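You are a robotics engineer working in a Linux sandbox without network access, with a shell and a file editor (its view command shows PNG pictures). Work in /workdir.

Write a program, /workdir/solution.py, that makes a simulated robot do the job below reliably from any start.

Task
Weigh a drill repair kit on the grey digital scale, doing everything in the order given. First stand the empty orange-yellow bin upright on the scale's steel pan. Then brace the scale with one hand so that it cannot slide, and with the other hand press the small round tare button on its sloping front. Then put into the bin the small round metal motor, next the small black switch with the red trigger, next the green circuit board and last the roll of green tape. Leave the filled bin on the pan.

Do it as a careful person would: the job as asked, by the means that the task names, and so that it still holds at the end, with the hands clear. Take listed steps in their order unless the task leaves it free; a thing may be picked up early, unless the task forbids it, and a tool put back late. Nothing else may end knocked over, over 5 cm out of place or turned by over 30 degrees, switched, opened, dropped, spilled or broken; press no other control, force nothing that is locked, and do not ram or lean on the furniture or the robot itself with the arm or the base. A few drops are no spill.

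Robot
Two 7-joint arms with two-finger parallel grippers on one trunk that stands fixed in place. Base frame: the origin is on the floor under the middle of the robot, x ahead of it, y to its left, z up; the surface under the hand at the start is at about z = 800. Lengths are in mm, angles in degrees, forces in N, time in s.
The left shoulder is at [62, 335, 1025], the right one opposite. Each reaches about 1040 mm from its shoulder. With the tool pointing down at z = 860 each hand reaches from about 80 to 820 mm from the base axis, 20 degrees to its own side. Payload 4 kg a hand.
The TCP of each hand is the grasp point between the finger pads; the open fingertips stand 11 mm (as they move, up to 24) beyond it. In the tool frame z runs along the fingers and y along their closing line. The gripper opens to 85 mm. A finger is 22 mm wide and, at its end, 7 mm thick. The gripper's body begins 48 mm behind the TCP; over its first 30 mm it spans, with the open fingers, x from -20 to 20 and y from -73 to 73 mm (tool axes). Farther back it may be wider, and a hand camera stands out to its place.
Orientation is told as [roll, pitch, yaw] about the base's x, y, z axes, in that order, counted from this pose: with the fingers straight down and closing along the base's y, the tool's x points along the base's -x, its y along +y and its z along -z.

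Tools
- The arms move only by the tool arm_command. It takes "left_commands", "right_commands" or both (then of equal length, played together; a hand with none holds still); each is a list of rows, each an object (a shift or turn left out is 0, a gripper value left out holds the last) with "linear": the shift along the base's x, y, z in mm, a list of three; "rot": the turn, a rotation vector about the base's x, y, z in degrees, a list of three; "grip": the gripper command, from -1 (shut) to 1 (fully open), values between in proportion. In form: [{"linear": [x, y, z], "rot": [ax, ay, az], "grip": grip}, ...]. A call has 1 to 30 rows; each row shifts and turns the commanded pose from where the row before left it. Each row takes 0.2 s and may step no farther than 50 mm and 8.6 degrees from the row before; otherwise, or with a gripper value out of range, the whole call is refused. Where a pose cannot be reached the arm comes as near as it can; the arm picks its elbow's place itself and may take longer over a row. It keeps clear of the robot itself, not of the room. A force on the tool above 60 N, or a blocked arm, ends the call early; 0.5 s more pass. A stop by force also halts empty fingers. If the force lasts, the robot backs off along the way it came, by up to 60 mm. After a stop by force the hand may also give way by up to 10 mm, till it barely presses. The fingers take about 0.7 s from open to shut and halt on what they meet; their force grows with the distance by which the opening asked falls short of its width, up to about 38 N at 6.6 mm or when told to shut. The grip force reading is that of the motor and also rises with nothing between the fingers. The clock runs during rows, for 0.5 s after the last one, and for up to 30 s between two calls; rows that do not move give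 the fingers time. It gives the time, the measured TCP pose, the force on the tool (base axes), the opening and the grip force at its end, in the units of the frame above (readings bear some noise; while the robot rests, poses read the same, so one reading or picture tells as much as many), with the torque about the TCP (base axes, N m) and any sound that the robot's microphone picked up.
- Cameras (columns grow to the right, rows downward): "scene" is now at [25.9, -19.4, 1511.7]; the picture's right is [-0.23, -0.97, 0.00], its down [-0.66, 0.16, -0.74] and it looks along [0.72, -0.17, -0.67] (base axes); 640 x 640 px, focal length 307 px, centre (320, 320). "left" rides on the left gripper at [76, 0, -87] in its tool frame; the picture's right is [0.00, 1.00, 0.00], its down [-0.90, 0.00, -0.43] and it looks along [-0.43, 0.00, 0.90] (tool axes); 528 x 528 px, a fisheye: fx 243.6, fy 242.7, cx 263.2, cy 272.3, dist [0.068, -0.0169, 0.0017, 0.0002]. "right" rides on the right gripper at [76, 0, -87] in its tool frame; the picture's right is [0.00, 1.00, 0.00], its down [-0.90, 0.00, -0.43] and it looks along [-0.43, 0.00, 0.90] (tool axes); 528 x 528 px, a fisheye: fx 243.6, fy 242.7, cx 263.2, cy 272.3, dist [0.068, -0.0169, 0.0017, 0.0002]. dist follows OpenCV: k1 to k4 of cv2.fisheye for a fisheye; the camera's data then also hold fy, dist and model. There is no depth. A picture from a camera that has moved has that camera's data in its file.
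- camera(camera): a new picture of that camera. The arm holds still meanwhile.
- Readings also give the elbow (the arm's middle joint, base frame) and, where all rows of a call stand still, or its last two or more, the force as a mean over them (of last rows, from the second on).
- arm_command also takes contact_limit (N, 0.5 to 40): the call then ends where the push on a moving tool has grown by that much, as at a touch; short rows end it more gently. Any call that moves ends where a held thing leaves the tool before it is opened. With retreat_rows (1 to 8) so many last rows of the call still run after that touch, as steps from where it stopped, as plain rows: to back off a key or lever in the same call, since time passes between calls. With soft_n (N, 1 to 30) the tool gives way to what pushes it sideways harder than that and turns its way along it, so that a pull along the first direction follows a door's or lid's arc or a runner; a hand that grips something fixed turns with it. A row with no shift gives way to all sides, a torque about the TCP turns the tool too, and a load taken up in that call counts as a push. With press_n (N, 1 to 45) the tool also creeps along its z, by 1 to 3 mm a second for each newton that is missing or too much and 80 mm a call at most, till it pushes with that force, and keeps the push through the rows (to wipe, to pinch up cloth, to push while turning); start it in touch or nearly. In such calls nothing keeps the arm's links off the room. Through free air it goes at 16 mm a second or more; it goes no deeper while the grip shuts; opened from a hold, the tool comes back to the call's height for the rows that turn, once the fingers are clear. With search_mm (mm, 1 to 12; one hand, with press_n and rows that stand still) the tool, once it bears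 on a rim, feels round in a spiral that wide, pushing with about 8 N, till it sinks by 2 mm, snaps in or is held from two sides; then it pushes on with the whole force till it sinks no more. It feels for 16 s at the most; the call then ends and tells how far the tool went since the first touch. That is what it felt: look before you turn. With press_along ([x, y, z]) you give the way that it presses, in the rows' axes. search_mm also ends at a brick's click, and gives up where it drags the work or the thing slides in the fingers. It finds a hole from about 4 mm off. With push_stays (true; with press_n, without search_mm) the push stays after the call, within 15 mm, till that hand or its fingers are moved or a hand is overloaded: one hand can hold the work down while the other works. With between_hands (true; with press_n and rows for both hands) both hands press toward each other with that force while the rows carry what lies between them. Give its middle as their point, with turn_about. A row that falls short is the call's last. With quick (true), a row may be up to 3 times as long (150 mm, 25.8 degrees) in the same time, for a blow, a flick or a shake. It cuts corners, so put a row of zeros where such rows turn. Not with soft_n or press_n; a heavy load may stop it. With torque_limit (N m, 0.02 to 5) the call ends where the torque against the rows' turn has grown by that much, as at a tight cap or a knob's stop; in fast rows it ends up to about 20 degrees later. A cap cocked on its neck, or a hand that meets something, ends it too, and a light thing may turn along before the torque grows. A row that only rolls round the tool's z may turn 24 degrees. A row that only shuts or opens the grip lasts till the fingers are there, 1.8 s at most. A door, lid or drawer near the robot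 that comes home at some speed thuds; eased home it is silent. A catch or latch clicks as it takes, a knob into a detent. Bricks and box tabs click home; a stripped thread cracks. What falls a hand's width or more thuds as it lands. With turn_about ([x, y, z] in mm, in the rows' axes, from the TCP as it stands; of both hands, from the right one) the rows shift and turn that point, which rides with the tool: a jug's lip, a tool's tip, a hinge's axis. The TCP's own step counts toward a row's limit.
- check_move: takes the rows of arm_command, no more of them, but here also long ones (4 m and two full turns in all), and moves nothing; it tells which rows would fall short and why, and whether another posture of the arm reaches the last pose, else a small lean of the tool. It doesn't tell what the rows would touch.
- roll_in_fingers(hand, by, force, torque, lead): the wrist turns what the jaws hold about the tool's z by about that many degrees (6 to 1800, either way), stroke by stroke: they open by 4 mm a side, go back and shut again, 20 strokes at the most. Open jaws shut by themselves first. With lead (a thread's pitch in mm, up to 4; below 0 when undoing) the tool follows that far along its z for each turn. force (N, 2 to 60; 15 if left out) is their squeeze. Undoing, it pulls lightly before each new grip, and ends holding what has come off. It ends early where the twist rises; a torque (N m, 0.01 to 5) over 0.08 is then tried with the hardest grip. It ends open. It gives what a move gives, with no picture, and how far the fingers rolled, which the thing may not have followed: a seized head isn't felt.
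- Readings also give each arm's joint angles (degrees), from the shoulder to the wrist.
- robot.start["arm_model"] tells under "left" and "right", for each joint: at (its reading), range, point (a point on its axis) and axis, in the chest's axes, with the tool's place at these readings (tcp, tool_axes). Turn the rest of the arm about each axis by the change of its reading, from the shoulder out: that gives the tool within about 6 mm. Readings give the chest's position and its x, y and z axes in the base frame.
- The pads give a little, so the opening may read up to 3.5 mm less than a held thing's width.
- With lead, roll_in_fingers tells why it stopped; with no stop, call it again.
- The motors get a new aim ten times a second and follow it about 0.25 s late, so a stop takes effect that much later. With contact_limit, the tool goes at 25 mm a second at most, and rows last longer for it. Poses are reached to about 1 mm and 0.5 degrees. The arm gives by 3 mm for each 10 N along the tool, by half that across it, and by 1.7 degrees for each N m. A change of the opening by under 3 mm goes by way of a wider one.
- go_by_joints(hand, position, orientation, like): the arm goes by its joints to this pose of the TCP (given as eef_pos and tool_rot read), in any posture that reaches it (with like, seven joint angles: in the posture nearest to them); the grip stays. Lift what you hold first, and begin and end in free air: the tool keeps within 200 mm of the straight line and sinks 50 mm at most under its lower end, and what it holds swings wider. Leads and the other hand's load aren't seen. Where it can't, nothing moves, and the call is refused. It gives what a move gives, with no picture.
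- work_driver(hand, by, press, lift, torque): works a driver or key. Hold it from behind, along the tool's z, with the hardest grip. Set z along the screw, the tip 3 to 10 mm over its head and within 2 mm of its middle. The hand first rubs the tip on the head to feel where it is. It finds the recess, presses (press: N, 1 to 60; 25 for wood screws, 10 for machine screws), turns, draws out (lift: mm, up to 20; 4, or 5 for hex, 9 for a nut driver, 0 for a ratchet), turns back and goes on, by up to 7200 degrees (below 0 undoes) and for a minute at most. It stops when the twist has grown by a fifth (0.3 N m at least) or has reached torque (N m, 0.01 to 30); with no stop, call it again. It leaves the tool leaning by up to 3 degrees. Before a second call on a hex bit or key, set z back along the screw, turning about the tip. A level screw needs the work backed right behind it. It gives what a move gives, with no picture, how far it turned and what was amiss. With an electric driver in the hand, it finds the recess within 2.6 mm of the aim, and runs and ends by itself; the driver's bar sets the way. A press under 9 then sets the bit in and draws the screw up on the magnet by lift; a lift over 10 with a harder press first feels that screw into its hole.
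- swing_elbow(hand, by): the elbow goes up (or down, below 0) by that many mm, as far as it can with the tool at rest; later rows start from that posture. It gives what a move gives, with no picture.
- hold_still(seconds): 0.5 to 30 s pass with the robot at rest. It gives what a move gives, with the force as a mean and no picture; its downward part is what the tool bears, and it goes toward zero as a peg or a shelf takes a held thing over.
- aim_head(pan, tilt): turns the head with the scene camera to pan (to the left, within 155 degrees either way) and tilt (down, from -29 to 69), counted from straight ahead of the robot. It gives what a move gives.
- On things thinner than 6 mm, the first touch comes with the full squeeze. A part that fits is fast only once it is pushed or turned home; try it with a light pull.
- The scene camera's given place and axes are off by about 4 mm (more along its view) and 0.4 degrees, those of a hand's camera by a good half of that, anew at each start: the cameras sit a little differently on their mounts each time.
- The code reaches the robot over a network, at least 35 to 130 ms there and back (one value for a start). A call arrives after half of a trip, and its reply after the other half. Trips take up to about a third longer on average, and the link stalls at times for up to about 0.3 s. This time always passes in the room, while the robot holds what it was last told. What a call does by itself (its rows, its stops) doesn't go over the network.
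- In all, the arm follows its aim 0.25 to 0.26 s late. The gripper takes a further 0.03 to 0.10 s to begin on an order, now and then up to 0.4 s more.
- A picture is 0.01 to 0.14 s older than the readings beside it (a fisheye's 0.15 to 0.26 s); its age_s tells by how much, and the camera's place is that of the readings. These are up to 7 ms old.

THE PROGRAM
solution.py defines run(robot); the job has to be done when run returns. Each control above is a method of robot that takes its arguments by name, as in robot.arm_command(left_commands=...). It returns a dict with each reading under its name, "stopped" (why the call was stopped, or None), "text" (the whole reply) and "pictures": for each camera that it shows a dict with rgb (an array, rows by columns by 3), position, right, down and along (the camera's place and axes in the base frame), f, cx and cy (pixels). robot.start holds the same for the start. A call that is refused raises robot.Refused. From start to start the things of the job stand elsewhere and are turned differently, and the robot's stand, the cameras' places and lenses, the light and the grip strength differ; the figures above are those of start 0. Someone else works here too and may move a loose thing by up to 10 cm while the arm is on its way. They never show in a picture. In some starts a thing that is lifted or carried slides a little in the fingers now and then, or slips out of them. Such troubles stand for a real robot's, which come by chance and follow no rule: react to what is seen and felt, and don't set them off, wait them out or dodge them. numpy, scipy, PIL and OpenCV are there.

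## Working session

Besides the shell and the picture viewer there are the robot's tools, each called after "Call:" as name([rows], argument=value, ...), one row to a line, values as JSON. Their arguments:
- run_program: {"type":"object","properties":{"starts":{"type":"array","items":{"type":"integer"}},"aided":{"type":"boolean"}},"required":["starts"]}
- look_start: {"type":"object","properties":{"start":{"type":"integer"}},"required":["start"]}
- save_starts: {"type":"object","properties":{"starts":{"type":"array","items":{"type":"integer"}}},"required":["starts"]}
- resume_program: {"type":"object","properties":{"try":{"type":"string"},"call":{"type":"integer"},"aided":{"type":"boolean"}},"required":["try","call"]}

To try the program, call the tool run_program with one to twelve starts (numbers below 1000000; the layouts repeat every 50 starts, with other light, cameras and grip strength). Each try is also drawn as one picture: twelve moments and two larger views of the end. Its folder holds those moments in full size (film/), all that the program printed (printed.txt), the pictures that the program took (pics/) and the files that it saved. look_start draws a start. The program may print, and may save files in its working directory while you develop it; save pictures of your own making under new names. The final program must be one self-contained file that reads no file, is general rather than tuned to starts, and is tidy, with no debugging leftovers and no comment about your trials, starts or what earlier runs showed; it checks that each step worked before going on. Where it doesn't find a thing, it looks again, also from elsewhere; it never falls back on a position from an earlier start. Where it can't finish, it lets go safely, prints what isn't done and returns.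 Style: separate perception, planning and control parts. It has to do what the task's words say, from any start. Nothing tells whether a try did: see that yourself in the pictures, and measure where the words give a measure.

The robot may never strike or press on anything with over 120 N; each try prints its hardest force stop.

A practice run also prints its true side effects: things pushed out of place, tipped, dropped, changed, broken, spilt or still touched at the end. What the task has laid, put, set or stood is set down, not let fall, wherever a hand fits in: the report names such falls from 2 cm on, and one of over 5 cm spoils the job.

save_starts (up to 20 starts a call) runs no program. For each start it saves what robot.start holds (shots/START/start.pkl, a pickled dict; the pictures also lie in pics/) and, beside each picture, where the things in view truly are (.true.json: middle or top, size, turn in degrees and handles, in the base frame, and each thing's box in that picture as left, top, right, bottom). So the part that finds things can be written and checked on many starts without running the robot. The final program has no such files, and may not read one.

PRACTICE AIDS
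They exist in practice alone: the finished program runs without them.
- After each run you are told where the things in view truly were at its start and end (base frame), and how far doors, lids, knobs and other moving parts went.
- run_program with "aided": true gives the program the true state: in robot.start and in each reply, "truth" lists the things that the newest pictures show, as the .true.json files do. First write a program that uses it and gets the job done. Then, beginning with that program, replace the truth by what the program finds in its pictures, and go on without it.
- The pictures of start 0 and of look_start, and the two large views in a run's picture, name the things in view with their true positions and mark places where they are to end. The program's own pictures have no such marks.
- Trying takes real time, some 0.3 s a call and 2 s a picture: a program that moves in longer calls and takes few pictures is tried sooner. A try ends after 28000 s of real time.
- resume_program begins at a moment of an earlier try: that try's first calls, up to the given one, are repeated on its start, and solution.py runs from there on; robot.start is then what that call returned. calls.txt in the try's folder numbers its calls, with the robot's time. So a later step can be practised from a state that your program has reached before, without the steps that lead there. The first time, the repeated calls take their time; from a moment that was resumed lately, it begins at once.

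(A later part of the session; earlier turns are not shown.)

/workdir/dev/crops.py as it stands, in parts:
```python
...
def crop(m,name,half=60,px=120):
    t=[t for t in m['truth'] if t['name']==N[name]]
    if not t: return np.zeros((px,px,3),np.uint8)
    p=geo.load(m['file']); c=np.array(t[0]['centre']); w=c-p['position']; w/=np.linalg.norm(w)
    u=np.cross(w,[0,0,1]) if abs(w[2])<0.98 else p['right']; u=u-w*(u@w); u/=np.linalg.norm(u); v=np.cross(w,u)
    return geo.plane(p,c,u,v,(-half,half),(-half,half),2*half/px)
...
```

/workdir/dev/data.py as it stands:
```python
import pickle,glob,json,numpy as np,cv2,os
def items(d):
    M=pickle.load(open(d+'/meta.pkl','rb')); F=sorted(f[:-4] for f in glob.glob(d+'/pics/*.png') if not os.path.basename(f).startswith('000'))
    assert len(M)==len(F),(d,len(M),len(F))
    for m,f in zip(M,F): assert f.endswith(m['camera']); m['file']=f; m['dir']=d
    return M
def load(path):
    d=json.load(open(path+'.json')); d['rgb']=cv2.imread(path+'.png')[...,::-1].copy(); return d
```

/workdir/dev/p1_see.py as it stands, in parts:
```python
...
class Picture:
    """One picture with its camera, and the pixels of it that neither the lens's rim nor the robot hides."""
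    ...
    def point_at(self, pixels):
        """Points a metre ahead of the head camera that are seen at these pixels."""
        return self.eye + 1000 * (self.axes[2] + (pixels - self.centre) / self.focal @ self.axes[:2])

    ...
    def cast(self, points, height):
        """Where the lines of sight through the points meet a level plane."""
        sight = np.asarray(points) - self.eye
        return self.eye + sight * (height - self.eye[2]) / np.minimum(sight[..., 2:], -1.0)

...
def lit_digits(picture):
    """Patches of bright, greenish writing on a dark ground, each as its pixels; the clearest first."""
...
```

Call:
run_program(starts=[300,301,302,303,304,305,306,307,308,309,310,311], aided=false)

```text
start 300: the program ran to its end; ended at 246 s after 107 calls; force stops 0; side effects: none; picture: runs/033_start300/film.png
truly, at the start (base frame, mm): parts bin middle [396.0, -364.0, 825.0], turned -12.0 degrees; counting scale pan top [712.0, -36.0, 905.0], turned -97.0 degrees; counting scale middle [692.0, -33.0, 1010.0], turned -97.0 degrees; counting scale tare button middle [542.0, -74.0, 864.0], slid to -0.0 (shut 0.0, open 2.0); drill motor middle [336.0, -3.0, 828.0], turned 72.0 degrees; trigger switch middle [459.0, 219.0, 809.0], turned 153.0 degrees; controller board middle [311.0, -214.0, 809.0], turned 5.0 degrees; insulating tape middle [415.0, -97.0, 809.0], turned 81.0 degrees; motor pinion middle [336.0, -3.0, 872.0], slid to 0.0 (shut 0.0, open 6.0); switch trigger middle [428.0, 231.0, 809.0], slid to -0.0 (shut 0.0, open 7.0)
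truly, at the end (base frame, mm): parts bin middle [703.0, -49.0, 930.0], turned -92.0 degrees; counting scale pan top [712.0, -36.0, 905.0], turned -97.0 degrees; counting scale middle [692.0, -33.0, 1010.0], turned -97.0 degrees; counting scale tare button middle [542.0, -74.0, 864.0], slid to -0.0 (shut 0.0, open 2.0); drill motor middle [734.0, -44.0, 936.0], turned -13.0 degrees; trigger switch middle [726.0, -113.0, 917.0], turned 66.0 degrees; controller board middle [682.0, 4.0, 917.0], turned 178.0 degrees; insulating tape middle [676.0, -81.0, 917.0], turned -11.0 degrees
truly, parts that move: counting scale tare button slides from 0 (shut) to 2 (open) mm: -0 at the start, -0 to 2 on the way, -0 at the end; motor pinion slides from 0 (shut) to 6 (open) mm: 0 at the start, 0 to 0 on the way, 0 at the end; switch trigger slides from 0 (shut) to 7 (open) mm: -0 at the start, -0 to -0 on the way, -0 at the end; crib counter first drawer slides from 0 (shut) to 320 (open) mm: 0 at the start, 0 to 0 on the way, 0 at the end; third left small parts cabinet drawer slides from 0 (shut) to 125 (open) mm: 0 at the start, 0 to 0 on the way, 0 at the end; second left small parts cabinet drawer slides from 0 (shut) to 125 (open) mm: 0 at the start, 0 to 0 on the way, 0 at the end; bottom left small parts cabinet drawer slides from 0 (shut) to 125 (open) mm: 0 at the start, 0 to 0 on the way, 0 at the end; top left small parts cabinet drawer slides from 0 (shut) to 125 (open) mm: 0 at the start, 0 to 0 on the way, 0 at the end
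The bin stands on the tared scale with the motor, the switch, the board and the tape in it.

start 301: the program ran to its end; ended at 350 s after 140 calls; force stops 0; side effects: none; picture: runs/033_start301/film.png
truly, at the start (base frame, mm): parts bin middle [528.0, -331.0, 825.0], turned -63.0 degrees; counting scale pan top [911.0, 117.0, 905.0], turned -84.0 degrees; counting scale middle [891.0, 115.0, 1010.0], turned -84.0 degrees; counting scale tare button middle [755.0, 40.0, 864.0], slid to -0.0 (shut 0.0, open 2.0); drill motor middle [607.0, 451.0, 828.0], turned 116.0 degrees; trigger switch middle [456.0, 332.0, 809.0], turned -45.0 degrees; controller board middle [488.0, -104.0, 809.0], turned -66.0 degrees; insulating tape middle [592.0, 43.0, 809.0], turned 142.0 degrees; switch trigger middle [482.0, 311.0, 809.0], slid to -0.0 (shut 0.0, open 7.0)
truly, at the end (base frame, mm): parts bin middle [888.0, 130.0, 930.0], turned -84.0 degrees; counting scale pan top [911.0, 117.0, 905.0], turned -84.0 degrees; counting scale middle [891.0, 115.0, 1010.0], turned -84.0 degrees; counting scale tare button middle [755.0, 40.0, 864.0], slid to -0.0 (shut 0.0, open 2.0); drill motor middle [935.0, 68.0, 936.0], turned -20.0 degrees; trigger switch middle [938.0, 130.0, 917.0], turned -174.0 degrees; controller board middle [897.0, 178.0, 917.0], turned 7.0 degrees; insulating tape middle [883.0, 80.0, 917.0], turned -158.0 degrees
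truly, parts that move: counting scale tare button slides from 0 (shut) to 2 (open) mm: -0 at the start, -0 to 2 on the way, -0 at the end; switch trigger slides from 0 (shut) to 7 (open) mm: -0 at the start, -0 to -0 on the way, -0 at the end; motor pinion slides from 0 (shut) to 6 (open) mm: 0 at the start, 0 to 0 on the way, 0 at the end; crib counter first drawer slides from 0 (shut) to 320 (open) mm: 0 at the start, 0 to 0 on the way, 0 at the end; top left small parts cabinet drawer slides from 0 (shut) to 125 (open) mm: 0 at the start, 0 to 0 on the way, 0 at the end; second left small parts cabinet drawer slides from 0 (shut) to 125 (open) mm: 0 at the start, 0 to 0 on the way, 0 at the end; third left small parts cabinet drawer slides from 0 (shut) to 125 (open) mm: 0 at the start, 0 to 0 on the way, 0 at the end; bottom left small parts cabinet drawer slides from 0 (shut) to 125 (open) mm: 0 at the start, 0 to 0 on the way, 0 at the end
Trying again because the switch has slipped out of the fingers.
The bin stands on the tared scale with the motor, the switch, the board and the tape in it.

start 302: the program ran to its end; ended at 258 s after 114 calls; force stops 0; side effects: none; picture: runs/033_start302/film.png
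truly, at the start (base frame, mm): parts bin middle [565.0, -196.0, 825.0], turned -173.0 degrees; counting scale pan top [750.0, 268.0, 905.0], turned -90.0 degrees; counting scale middle [730.0, 268.0, 1010.0], turned -90.0 degrees; counting scale tare button middle [586.0, 208.0, 864.0], slid to -0.0 (shut 0.0, open 2.0); drill motor middle [454.0, 330.0, 828.0], turned -58.0 degrees; trigger switch middle [464.0, 394.0, 809.0], turned -115.0 degrees; controller board middle [408.0, -30.0, 809.0], turned 93.0 degrees; insulating tape middle [521.0, 30.0, 809.0], turned -28.0 degrees; motor pinion middle [454.0, 330.0, 872.0], slid to 0.0 (shut 0.0, open 6.0); switch trigger middle [453.0, 363.0, 809.0], slid to -0.0 (shut 0.0, open 7.0); crib counter first drawer middle [438.0, 0.0, 696.0], slid to 0.0 (shut 0.0, open 320.0)
truly, at the end (base frame, mm): parts bin middle [735.0, 268.0, 930.0], turned -95.0 degrees; counting scale pan top [750.0, 268.0, 905.0], turned -90.0 degrees; counting scale middle [730.0, 268.0, 1010.0], turned -90.0 degrees; counting scale tare button middle [586.0, 208.0, 864.0], slid to -0.0 (shut 0.0, open 2.0); drill motor middle [698.0, 260.0, 936.0], turned -104.0 degrees; trigger switch middle [780.0, 271.0, 917.0], turned 175.0 degrees; controller board middle [725.0, 315.0, 917.0], turned -117.0 degrees; insulating tape middle [734.0, 214.0, 917.0], turned -101.0 degrees; motor pinion middle [698.0, 260.0, 980.0], slid to 0.0 (shut 0.0, open 6.0); clipboard middle [480.0, -532.0, 809.0], turned -10.0 degrees
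truly, parts that move: counting scale tare button slides from 0 (shut) to 2 (open) mm: -0 at the start, -0 to 2 on the way, -0 at the end; motor pinion slides from 0 (shut) to 6 (open) mm: 0 at the start, 0 to 0 on the way, 0 at the end; switch trigger slides from 0 (shut) to 7 (open) mm: -0 at the start, -0 to -0 on the way, -0 at the end; crib counter first drawer slides from 0 (shut) to 320 (open) mm: 0 at the start, 0 to 0 on the way, 0 at the end; second left small parts cabinet drawer slides from 0 (shut) to 125 (open) mm: 0 at the start, 0 to 0 on the way, 0 at the end; third left small parts cabinet drawer slides from 0 (shut) to 125 (open) mm: 0 at the start, 0 to 0 on the way, 0 at the end; top left small parts cabinet drawer slides from 0 (shut) to 125 (open) mm: 0 at the start, 0 to 0 on the way, 0 at the end; bottom left small parts cabinet drawer slides from 0 (shut) to 125 (open) mm: 0 at the start, 0 to 0 on the way, 0 at the end
Trying again because the bin is not where it was seen.
The bin stands on the tared scale with the motor, the switch, the board and the tape in it.

start 303: the program ran to its end; ended at 256 s after 107 calls; force stops 0; side effects: none; picture: runs/033_start303/film.png
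truly, at the start (base frame, mm): parts bin middle [368.0, -318.0, 825.0], turned 51.0 degrees; counting scale pan top [616.0, 262.0, 905.0], turned -86.0 degrees; counting scale middle [596.0, 261.0, 1010.0], turned -86.0 degrees; counting scale tare button middle [457.0, 191.0, 864.0], slid to -0.0 (shut 0.0, open 2.0); drill motor middle [310.0, 302.0, 828.0], turned 45.0 degrees; trigger switch middle [308.0, 235.0, 809.0], turned -35.0 degrees; controller board middle [342.0, 33.0, 809.0], turned -158.0 degrees; insulating tape middle [298.0, 143.0, 809.0], turned -163.0 degrees; motor pinion middle [310.0, 302.0, 872.0], slid to 0.0 (shut 0.0, open 6.0); switch trigger middle [337.0, 218.0, 809.0], slid to -0.0 (shut 0.0, open 7.0); crib counter first drawer middle [388.0, -100.0, 696.0], slid to 0.0 (shut 0.0, open 320.0)
truly, at the end (base frame, mm): parts bin middle [619.0, 263.0, 930.0], turned -176.0 degrees; counting scale pan top [616.0, 262.0, 905.0], turned -86.0 degrees; counting scale middle [596.0, 261.0, 1010.0], turned -86.0 degrees; counting scale tare button middle [457.0, 191.0, 864.0], slid to -0.0 (shut 0.0, open 2.0); drill motor middle [630.0, 222.0, 936.0], turned -15.0 degrees; trigger switch middle [606.0, 304.0, 917.0], turned -86.0 degrees; controller board middle [568.0, 237.0, 917.0], turned -18.0 degrees; insulating tape middle [675.0, 263.0, 917.0], turned 43.0 degrees; motor pinion middle [630.0, 222.0, 980.0], slid to 0.0 (shut 0.0, open 6.0); switch trigger middle [611.0, 271.0, 917.0], slid to -0.0 (shut 0.0, open 7.0)
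truly, parts that move: counting scale tare button slides from 0 (shut) to 2 (open) mm: -0 at the start, -0 to 2 on the way, -0 at the end; motor pinion slides from 0 (shut) to 6 (open) mm: 0 at the start, 0 to 0 on the way, 0 at the end; switch trigger slides from 0 (shut) to 7 (open) mm: -0 at the start, -0 to -0 on the way, -0 at the end; crib counter first drawer slides from 0 (shut) to 320 (open) mm: 0 at the start, 0 to 0 on the way, 0 at the end
The bin stands on the tared scale with the motor, the switch, the board and the tape in it.

start 304: the program ran to its end; ended at 288 s after 117 calls; force stops 0; side effects: none; picture: runs/033_start304/film.png
truly, at the start (base frame, mm): parts bin middle [728.0, -327.0, 825.0], turned 164.0 degrees; counting scale pan top [900.0, 125.0, 905.0], turned -90.0 degrees; counting scale middle [880.0, 125.0, 1010.0], turned -90.0 degrees; counting scale tare button middle [736.0, 65.0, 864.0], slid to -0.0 (shut 0.0, open 2.0); drill motor middle [536.0, 247.0, 828.0], turned -106.0 degrees; trigger switch middle [601.0, 331.0, 809.0], turned -17.0 degrees; controller board middle [490.0, -261.0, 809.0], turned 144.0 degrees; insulating tape middle [488.0, 106.0, 809.0], turned 22.0 degrees; motor pinion middle [536.0, 247.0, 872.0], slid to 0.0 (shut 0.0, open 6.0); switch trigger middle [634.0, 324.0, 809.0], slid to -0.0 (shut 0.0, open 7.0)
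truly, at the end (base frame, mm): parts bin middle [892.0, 127.0, 930.0], turned -88.0 degrees; counting scale pan top [900.0, 125.0, 905.0], turned -90.0 degrees; counting scale middle [880.0, 125.0, 1010.0], turned -90.0 degrees; counting scale tare button middle [736.0, 65.0, 864.0], slid to -0.0 (shut 0.0, open 2.0); drill motor middle [928.0, 111.0, 936.0], turned 173.0 degrees; trigger switch middle [903.0, 170.0, 917.0], turned 2.0 degrees; controller board middle [863.0, 83.0, 917.0], turned -178.0 degrees; insulating tape middle [858.0, 146.0, 926.0], turned 107.0 degrees
truly, parts that move: counting scale tare button slides from 0 (shut) to 2 (open) mm: -0 at the start, -0 to 2 on the way, -0 at the end; motor pinion slides from 0 (shut) to 6 (open) mm: 0 at the start, 0 to 0 on the way, 0 at the end; switch trigger slides from 0 (shut) to 7 (open) mm: -0 at the start, -0 to -0 on the way, -0 at the end; crib counter first drawer slides from 0 (shut) to 320 (open) mm: 0 at the start, 0 to 0 on the way, 0 at the end; third left small parts cabinet drawer slides from 0 (shut) to 125 (open) mm: 0 at the start, 0 to 0 on the way, 0 at the end; second left small parts cabinet drawer slides from 0 (shut) to 125 (open) mm: 0 at the start, 0 to 0 on the way, 0 at the end; bottom left small parts cabinet drawer slides from 0 (shut) to 125 (open) mm: 0 at the start, 0 to 0 on the way, 0 at the end; top left small parts cabinet drawer slides from 0 (shut) to 125 (open) mm: 0 at the start, 0 to 0 on the way, 0 at the end
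The bin stands on the tared scale with the motor, the switch, the board and the tape in it.

start 305: the program ran to its end; ended at 289 s after 122 calls; force stops 0; side effects: none; picture: runs/033_start305/film.png
truly, at the start (base frame, mm): parts bin middle [373.0, -169.0, 825.0], turned 68.0 degrees; counting scale pan top [750.0, 317.0, 905.0], turned -90.0 degrees; counting scale middle [730.0, 317.0, 1010.0], turned -90.0 degrees; counting scale tare button middle [586.0, 257.0, 864.0], slid to -0.0 (shut 0.0, open 2.0); drill motor middle [511.0, 423.0, 828.0], turned 102.0 degrees; trigger switch middle [308.0, 187.0, 809.0], turned 7.0 degrees; controller board middle [475.0, 235.0, 809.0], turned -72.0 degrees; insulating tape middle [395.0, 440.0, 809.0], turned 148.0 degrees; motor pinion middle [511.0, 423.0, 872.0], slid to 0.0 (shut 0.0, open 6.0); switch trigger middle [340.0, 194.0, 809.0], slid to -0.0 (shut 0.0, open 7.0)
truly, at the end (base frame, mm): parts bin middle [745.0, 322.0, 930.0], turned 90.0 degrees; counting scale pan top [750.0, 317.0, 905.0], turned -90.0 degrees; counting scale middle [730.0, 317.0, 1010.0], turned -90.0 degrees; counting scale tare button middle [587.0, 257.0, 864.0], slid to -0.0 (shut 0.0, open 2.0); drill motor middle [783.0, 366.0, 936.0], turned 50.0 degrees; trigger switch middle [732.0, 318.0, 917.0], turned -135.0 degrees; controller board middle [722.0, 372.0, 917.0], turned 0.0 degrees; insulating tape middle [765.0, 268.0, 917.0], turned 29.0 degrees; clipboard middle [480.0, -483.0, 809.0], turned -10.0 degrees
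truly, parts that move: counting scale tare button slides from 0 (shut) to 2 (open) mm: -0 at the start, -0 to 2 on the way, -0 at the end; motor pinion slides from 0 (shut) to 6 (open) mm: 0 at the start, 0 to 0 on the way, 0 at the end; switch trigger slides from 0 (shut) to 7 (open) mm: -0 at the start, -0 to -0 on the way, -0 at the end; crib counter first drawer slides from 0 (shut) to 320 (open) mm: 0 at the start, 0 to 0 on the way, 0 at the end; second second small parts cabinet drawer slides from 0 (shut) to 125 (open) mm: 0 at the start, 0 to 0 on the way, 0 at the end; third second small parts cabinet drawer slides from 0 (shut) to 125 (open) mm: 0 at the start, 0 to 0 on the way, 0 at the end; third third small parts cabinet drawer slides from 0 (shut) to 125 (open) mm: 0 at the start, 0 to 0 on the way, 0 at the end; second left small parts cabinet drawer slides from 0 (shut) to 125 (open) mm: 0 at the start, 0 to 0 on the way, 0 at the end
Trying again because the bin has slipped out of the fingers.
Trying again because the motor is not where it was seen.
The bin stands on the tared scale with the motor, the switch, the board and the tape in it.

start 306: the program ran to its end; ended at 283 s after 127 calls; force stops 0; side effects: none; picture: runs/033_start306/film.png
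truly, at the start (base frame, mm): parts bin middle [598.0, -298.0, 825.0], turned 90.0 degrees; counting scale pan top [744.0, 273.0, 905.0], turned -95.0 degrees; counting scale middle [724.0, 275.0, 1010.0], turned -95.0 degrees; counting scale tare button middle [576.0, 226.0, 864.0], slid to -0.0 (shut 0.0, open 2.0); drill motor middle [400.0, 210.0, 828.0], turned 178.0 degrees; trigger switch middle [550.0, 57.0, 809.0], turned 173.0 degrees; controller board middle [462.0, 31.0, 809.0], turned -165.0 degrees; insulating tape middle [331.0, 54.0, 809.0], turned -3.0 degrees; motor pinion middle [400.0, 210.0, 872.0], slid to 0.0 (shut 0.0, open 6.0); switch trigger middle [517.0, 58.0, 809.0], slid to -0.0 (shut 0.0, open 7.0); crib counter first drawer middle [438.0, 0.0, 696.0], slid to 0.0 (shut 0.0, open 320.0)
truly, at the end (base frame, mm): parts bin middle [743.0, 279.0, 930.0], turned 96.0 degrees; counting scale pan top [744.0, 273.0, 905.0], turned -95.0 degrees; counting scale middle [724.0, 275.0, 1010.0], turned -95.0 degrees; counting scale tare button middle [576.0, 226.0, 864.0], slid to -0.0 (shut 0.0, open 2.0); drill motor middle [716.0, 234.0, 936.0], turned 123.0 degrees; trigger switch middle [784.0, 255.0, 917.0], turned -174.0 degrees; controller board middle [710.0, 310.0, 917.0], turned 118.0 degrees; insulating tape middle [762.0, 339.0, 917.0], turned 156.0 degrees
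truly, parts that move: counting scale tare button slides from 0 (shut) to 2 (open) mm: -0 at the start, -0 to 2 on the way, -0 at the end; motor pinion slides from 0 (shut) to 6 (open) mm: 0 at the start, 0 to 0 on the way, 0 at the end; switch trigger slides from 0 (shut) to 7 (open) mm: -0 at the start, -0 to -0 on the way, -0 at the end; crib counter first drawer slides from 0 (shut) to 320 (open) mm: 0 at the start, 0 to 0 on the way, 0 at the end; second left small parts cabinet drawer slides from 0 (shut) to 125 (open) mm: 0 at the start, 0 to 0 on the way, 0 at the end; third left small parts cabinet drawer slides from 0 (shut) to 125 (open) mm: 0 at the start, 0 to 0 on the way, 0 at the end; top left small parts cabinet drawer slides from 0 (shut) to 125 (open) mm: 0 at the start, 0 to 0 on the way, 0 at the end; bottom left small parts cabinet drawer slides from 0 (shut) to 125 (open) mm: 0 at the start, 0 to 0 on the way, 0 at the end
Trying again because the bin is not where it was seen.
Trying again because the tape has slipped out of the fingers.
The bin stands on the tared scale with the motor, the switch, the board and the tape in it.

start 307: the program ran to its end; ended at 261 s after 109 calls; force stops 0; side effects: none; picture: runs/033_start307/film.png
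truly, at the start (base frame, mm): parts bin middle [574.0, -264.0, 825.0], turned 44.0 degrees; counting scale pan top [700.0, 74.0, 905.0], turned -90.0 degrees; counting scale middle [680.0, 74.0, 1010.0], turned -90.0 degrees; counting scale tare button middle [536.0, 14.0, 864.0], slid to -0.0 (shut 0.0, open 2.0); drill motor middle [404.0, 320.0, 828.0], turned -163.0 degrees; trigger switch middle [250.0, 174.0, 809.0], turned 143.0 degrees; controller board middle [359.0, -311.0, 809.0], turned -2.0 degrees; insulating tape middle [400.0, -135.0, 809.0], turned -98.0 degrees; motor pinion middle [404.0, 320.0, 872.0], slid to 0.0 (shut 0.0, open 6.0); switch trigger middle [222.0, 192.0, 810.0], slid to -0.0 (shut 0.0, open 7.0); crib counter first drawer middle [388.0, 50.0, 696.0], slid to 0.0 (shut 0.0, open 320.0); top left small parts cabinet drawer middle [835.0, -305.0, 1048.0], slid to 0.0 (shut 0.0, open 125.0)
truly, at the end (base frame, mm): parts bin middle [694.0, 71.0, 930.0], turned 85.0 degrees; counting scale pan top [700.0, 74.0, 905.0], turned -90.0 degrees; counting scale middle [680.0, 74.0, 1010.0], turned -90.0 degrees; counting scale tare button middle [536.0, 14.0, 864.0], slid to -0.0 (shut 0.0, open 2.0); drill motor middle [726.0, 60.0, 936.0], turned 138.0 degrees; trigger switch middle [726.0, 124.0, 917.0], turned -73.0 degrees; controller board middle [668.0, 17.0, 917.0], turned -163.0 degrees; insulating tape middle [668.0, 101.0, 917.0], turned 33.0 degrees
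truly, parts that move: counting scale tare button slides from 0 (shut) to 2 (open) mm: -0 at the start, -0 to 2 on the way, -0 at the end; motor pinion slides from 0 (shut) to 6 (open) mm: 0 at the start, 0 to 0 on the way, 0 at the end; switch trigger slides from 0 (shut) to 7 (open) mm: -0 at the start, -0 to -0 on the way, -0 at the end; crib counter first drawer slides from 0 (shut) to 320 (open) mm: 0 at the start, 0 to 0 on the way, 0 at the end; top left small parts cabinet drawer slides from 0 (shut) to 125 (open) mm: 0 at the start, 0 to 0 on the way, 0 at the end; third left small parts cabinet drawer slides from 0 (shut) to 125 (open) mm: 0 at the start, 0 to 0 on the way, 0 at the end; second left small parts cabinet drawer slides from 0 (shut) to 125 (open) mm: 0 at the start, 0 to 0 on the way, 0 at the end; third second small parts cabinet drawer slides from 0 (shut) to 125 (open) mm: 0 at the start, 0 to 0 on the way, 0 at the end
The bin stands on the tared scale with the motor, the switch, the board and the tape in it.

start 308: the program ran to its end; ended at 312 s after 117 calls; force stops 0; side effects: none; picture: runs/033_start308/film.png
truly, at the start (base frame, mm): parts bin middle [621.0, -286.0, 825.0], turned 94.0 degrees; counting scale pan top [950.0, 187.0, 905.0], turned -90.0 degrees; counting scale middle [930.0, 187.0, 1010.0], turned -90.0 degrees; counting scale tare button middle [786.0, 127.0, 864.0], slid to -0.0 (shut 0.0, open 2.0); drill motor middle [500.0, 196.0, 828.0], turned 6.0 degrees; trigger switch middle [709.0, 331.0, 809.0], turned -86.0 degrees; controller board middle [690.0, -101.0, 809.0], turned 88.0 degrees; insulating tape middle [693.0, 85.0, 809.0], turned -113.0 degrees; motor pinion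 middle [500.0, 196.0, 872.0], slid to 0.0 (shut 0.0, open 6.0); switch trigger middle [714.0, 298.0, 809.0], slid to -0.0 (shut 0.0, open 7.0)
truly, at the end (base frame, mm): parts bin middle [930.0, 208.0, 930.0], turned 89.0 degrees; counting scale pan top [950.0, 187.0, 905.0], turned -90.0 degrees; counting scale middle [930.0, 187.0, 1010.0], turned -90.0 degrees; counting scale tare button middle [786.0, 127.0, 864.0], slid to -0.0 (shut 0.0, open 2.0); drill motor middle [971.0, 151.0, 936.0], turned -100.0 degrees; trigger switch middle [916.0, 250.0, 917.0], turned 179.0 degrees; controller board middle [907.0, 159.0, 917.0], turned 157.0 degrees; insulating tape middle [962.0, 216.0, 917.0], turned -159.0 degrees
truly, parts that move: counting scale tare button slides from 0 (shut) to 2 (open) mm: -0 at the start, -0 to 2 on the way, -0 at the end; motor pinion slides from 0 (shut) to 6 (open) mm: 0 at the start, 0 to 0 on the way, 0 at the end; switch trigger slides from 0 (shut) to 7 (open) mm: -0 at the start, -0 to -0 on the way, -0 at the end; crib counter first drawer slides from 0 (shut) to 320 (open) mm: 0 at the start, 0 to 0 on the way, 0 at the end; top left small parts cabinet drawer slides from 0 (shut) to 125 (open) mm: 0 at the start, 0 to 0 on the way, 0 at the end; second left small parts cabinet drawer slides from 0 (shut) to 125 (open) mm: 0 at the start, 0 to 0 on the way, 0 at the end; third left small parts cabinet drawer slides from 0 (shut) to 125 (open) mm: 0 at the start, 0 to 0 on the way, 0 at the end; bottom left small parts cabinet drawer slides from 0 (shut) to 125 (open) mm: 0 at the start, 0 to 0 on the way, 0 at the end
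The bin stands on the tared scale with the motor, the switch, the board and the tape in it.

start 309: the program ran to its end; ended at 300 s after 120 calls; force stops 0; side effects: none; picture: runs/033_start309/film.png
truly, at the start (base frame, mm): parts bin middle [315.0, -254.0, 825.0], turned 16.0 degrees; counting scale pan top [743.0, 42.0, 905.0], turned -87.0 degrees; counting scale middle [723.0, 41.0, 1010.0], turned -87.0 degrees; counting scale tare button middle [583.0, -26.0, 864.0], slid to -0.0 (shut 0.0, open 2.0); drill motor middle [248.0, 146.0, 829.0], turned -129.0 degrees; trigger switch middle [367.0, 162.0, 809.0], turned 17.0 degrees; controller board middle [432.0, 60.0, 809.0], turned 91.0 degrees; insulating tape middle [256.0, -68.0, 810.0], turned -169.0 degrees; motor pinion middle [249.0, 146.0, 873.0], slid to 0.0 (shut 0.0, open 6.0); switch trigger middle [398.0, 175.0, 809.0], slid to -0.0 (shut 0.0, open 7.0)
truly, at the end (base frame, mm): parts bin middle [729.0, 43.0, 930.0], turned -92.0 degrees; counting scale pan top [743.0, 42.0, 905.0], turned -87.0 degrees; counting scale middle [723.0, 41.0, 1010.0], turned -87.0 degrees; counting scale tare button middle [583.0, -26.0, 864.0], slid to -0.0 (shut 0.0, open 2.0); drill motor middle [694.0, 96.0, 936.0], turned 7.0 degrees; trigger switch middle [770.0, -8.0, 917.0], turned 178.0 degrees; controller board middle [747.0, 68.0, 917.0], turned 156.0 degrees; insulating tape middle [697.0, 2.0, 917.0], turned -48.0 degrees
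truly, parts that move: counting scale tare button slides from 0 (shut) to 2 (open) mm: -0 at the start, -0 to 2 on the way, -0 at the end; motor pinion slides from 0 (shut) to 6 (open) mm: 0 at the start, 0 to 0 on the way, 0 at the end; switch trigger slides from 0 (shut) to 7 (open) mm: -0 at the start, -0 to -0 on the way, -0 at the end; crib counter first drawer slides from 0 (shut) to 320 (open) mm: 0 at the start, 0 to 0 on the way, 0 at the end; top left small parts cabinet drawer slides from 0 (shut) to 125 (open) mm: 0 at the start, 0 to 0 on the way, 0 at the end; third left small parts cabinet drawer slides from 0 (shut) to 125 (open) mm: 0 at the start, 0 to 0 on the way, 0 at the end; second left small parts cabinet drawer slides from 0 (shut) to 125 (open) mm: 0 at the start, 0 to 0 on the way, 0 at the end; bottom left small parts cabinet drawer slides from 0 (shut) to 125 (open) mm: 0 at the start, 0 to 0 on the way, 0 at the end
Trying again because the switch is not where it was seen.
The bin stands on the tared scale with the motor, the switch, the board and the tape in it.

start 310: the program ran to its end; ended at 276 s after 114 calls; force stops 0; side effects: none; picture: runs/033_start310/film.png
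truly, at the start (base frame, mm): parts bin middle [421.0, -169.0, 825.0], turned 149.0 degrees; counting scale pan top [801.0, -112.0, 905.0], turned -100.0 degrees; counting scale middle [781.0, -108.0, 1010.0], turned -100.0 degrees; counting scale tare button middle [629.0, -141.0, 864.0], slid to -0.0 (shut 0.0, open 2.0); drill motor middle [423.0, 235.0, 828.0], turned 138.0 degrees; trigger switch middle [535.0, 28.0, 809.0], turned 106.0 degrees; controller board middle [352.0, 97.0, 809.0], turned -76.0 degrees; insulating tape middle [447.0, 112.0, 809.0], turned -44.0 degrees; motor pinion middle [423.0, 235.0, 872.0], slid to 0.0 (shut 0.0, open 6.0); switch trigger middle [523.0, 59.0, 809.0], slid to -0.0 (shut 0.0, open 7.0); crib counter first drawer middle [488.0, -150.0, 696.0], slid to 0.0 (shut 0.0, open 320.0)
truly, at the end (base frame, mm): parts bin middle [790.0, -125.0, 930.0], turned 85.0 degrees; counting scale pan top [801.0, -112.0, 905.0], turned -100.0 degrees; counting scale middle [781.0, -108.0, 1010.0], turned -100.0 degrees; counting scale tare button middle [629.0, -141.0, 864.0], slid to -0.0 (shut 0.0, open 2.0); drill motor middle [822.0, -181.0, 936.0], turned 5.0 degrees; trigger switch middle [809.0, -120.0, 917.0], turned -5.0 degrees; controller board middle [772.0, -76.0, 917.0], turned -118.0 degrees; insulating tape middle [762.0, -161.0, 917.0], turned -131.0 degrees
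truly, parts that move: counting scale tare button slides from 0 (shut) to 2 (open) mm: -0 at the start, -0 to 2 on the way, -0 at the end; motor pinion slides from 0 (shut) to 6 (open) mm: 0 at the start, 0 to 0 on the way, 0 at the end; switch trigger slides from 0 (shut) to 7 (open) mm: -0 at the start, -0 to -0 on the way, -0 at the end; crib counter first drawer slides from 0 (shut) to 320 (open) mm: 0 at the start, 0 to 0 on the way, 0 at the end; top left small parts cabinet drawer slides from 0 (shut) to 125 (open) mm: 0 at the start, 0 to 0 on the way, 0 at the end; third left small parts cabinet drawer slides from 0 (shut) to 125 (open) mm: 0 at the start, 0 to 0 on the way, 0 at the end; bottom left small parts cabinet drawer slides from 0 (shut) to 125 (open) mm: 0 at the start, 0 to 0 on the way, 0 at the end; top second small parts cabinet drawer slides from 0 (shut) to 125 (open) mm: 0 at the start, 0 to 0 on the way, 0 at the end
Trying again because the switch is no longer where it was.
The bin stands on the tared scale with the motor, the switch, the board and the tape in it.

start 311: the program ran to its end; ended at 309 s after 122 calls; force stops 0; side effects: none; picture: runs/033_start311/film.png
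truly, at the start (base frame, mm): parts bin middle [643.0, -381.0, 825.0], turned 126.0 degrees; counting scale pan top [850.0, 78.0, 905.0], turned -90.0 degrees; counting scale middle [830.0, 78.0, 1010.0], turned -90.0 degrees; counting scale tare button middle [686.0, 18.0, 864.0], slid to -0.0 (shut 0.0, open 2.0); drill motor middle [513.0, 256.0, 828.0], turned -52.0 degrees; trigger switch middle [496.0, 105.0, 809.0], turned 179.0 degrees; controller board middle [658.0, -156.0, 809.0], turned -53.0 degrees; insulating tape middle [436.0, 17.0, 809.0], turned -113.0 degrees; motor pinion middle [513.0, 256.0, 872.0], slid to 0.0 (shut 0.0, open 6.0); switch trigger middle [463.0, 102.0, 809.0], slid to -0.0 (shut 0.0, open 7.0)
truly, at the end (base frame, mm): parts bin middle [841.0, 83.0, 930.0], turned 90.0 degrees; counting scale pan top [850.0, 78.0, 905.0], turned -90.0 degrees; counting scale middle [830.0, 78.0, 1010.0], turned -90.0 degrees; counting scale tare button middle [686.0, 18.0, 864.0], slid to -0.0 (shut 0.0, open 2.0); drill motor middle [883.0, 31.0, 936.0], turned -147.0 degrees; trigger switch middle [861.0, 83.0, 917.0], turned -1.0 degrees; controller board middle [838.0, 137.0, 917.0], turned -1.0 degrees; insulating tape middle [817.0, 43.0, 917.0], turned -9.0 degrees
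truly, parts that move: counting scale tare button slides from 0 (shut) to 2 (open) mm: -0 at the start, -0 to 2 on the way, -0 at the end; motor pinion slides from 0 (shut) to 6 (open) mm: 0 at the start, 0 to 0 on the way, 0 at the end; switch trigger slides from 0 (shut) to 7 (open) mm: -0 at the start, -0 to -0 on the way, -0 at the end; third left small parts cabinet drawer slides from 0 (shut) to 125 (open) mm: 0 at the start, 0 to 0 on the way, 0 at the end; second left small parts cabinet drawer slides from 0 (shut) to 125 (open) mm: 0 at the start, 0 to 0 on the way, 0 at the end; bottom left small parts cabinet drawer slides from 0 (shut) to 125 (open) mm: 0 at the start, 0 to 0 on the way, 0 at the end; top left small parts cabinet drawer slides from 0 (shut) to 125 (open) mm: 0 at the start, 0 to 0 on the way, 0 at the end; third second small parts cabinet drawer slides from 0 (shut) to 125 (open) mm: 0 at the start, 0 to 0 on the way, 0 at the end
Trying again because the bin is not where it was seen.
The bin stands on the tared scale with the motor, the switch, the board and the tape in it.
```

```bash
cd /workdir; cat > dev/ends.py <<'E'
import sys,glob,json,os,numpy as np
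sys.path.insert(0,'/workdir'); sys.path.insert(0,'/workdir/dev')
from PIL import Image, ImageDraw
import data, final_v4 as S
runs=sorted(glob.glob(f'runs/{sys.argv[1]}_start*'))
W=4; C=(420,230)
im=Image.new('RGB',(W*C[0],(len(runs)+W-1)//W*C[1]))
for i,r in enumerate(runs):
    fs=sorted(f[:-4] for f in glob.glob(r+'/pics/*.png'))
    sc=[f for f in fs if f.endswith('scene')][-1]; hd=[f for f in fs if not f.endswith('scene')][-1]
    p=S.Picture(data.load(sc),np.array([[0,0,-5000,1.]]))
    pats=[q for q in S.lit_digits(p) if 550<np.hypot(*p.cast(p.point_at(q.mean(axis=0)),1181)[:2])<1400]
    c=pats[0].mean(axis=0)
    a=Image.fromarray(p.rgb).crop((int(c[0]-75),int(c[1]-22),int(c[0]+75),int(c[1]+160))).resize((190,230),Image.BICUBIC)
    b=Image.open(hd+'.png').convert('RGB').crop((104,50,424,370)).resize((230,230))
    x,y=(i%W)*C[0],(i//W)*C[1]
    im.paste(a,(x,y)); im.paste(b,(x+190,y)); ImageDraw.Draw(im).text((x+3,y+215),r.split('start')[1],fill=(255,255,0))
im.save('dev/m0.png')
E
python dev/ends.py 033
```

```text
(no output)
```

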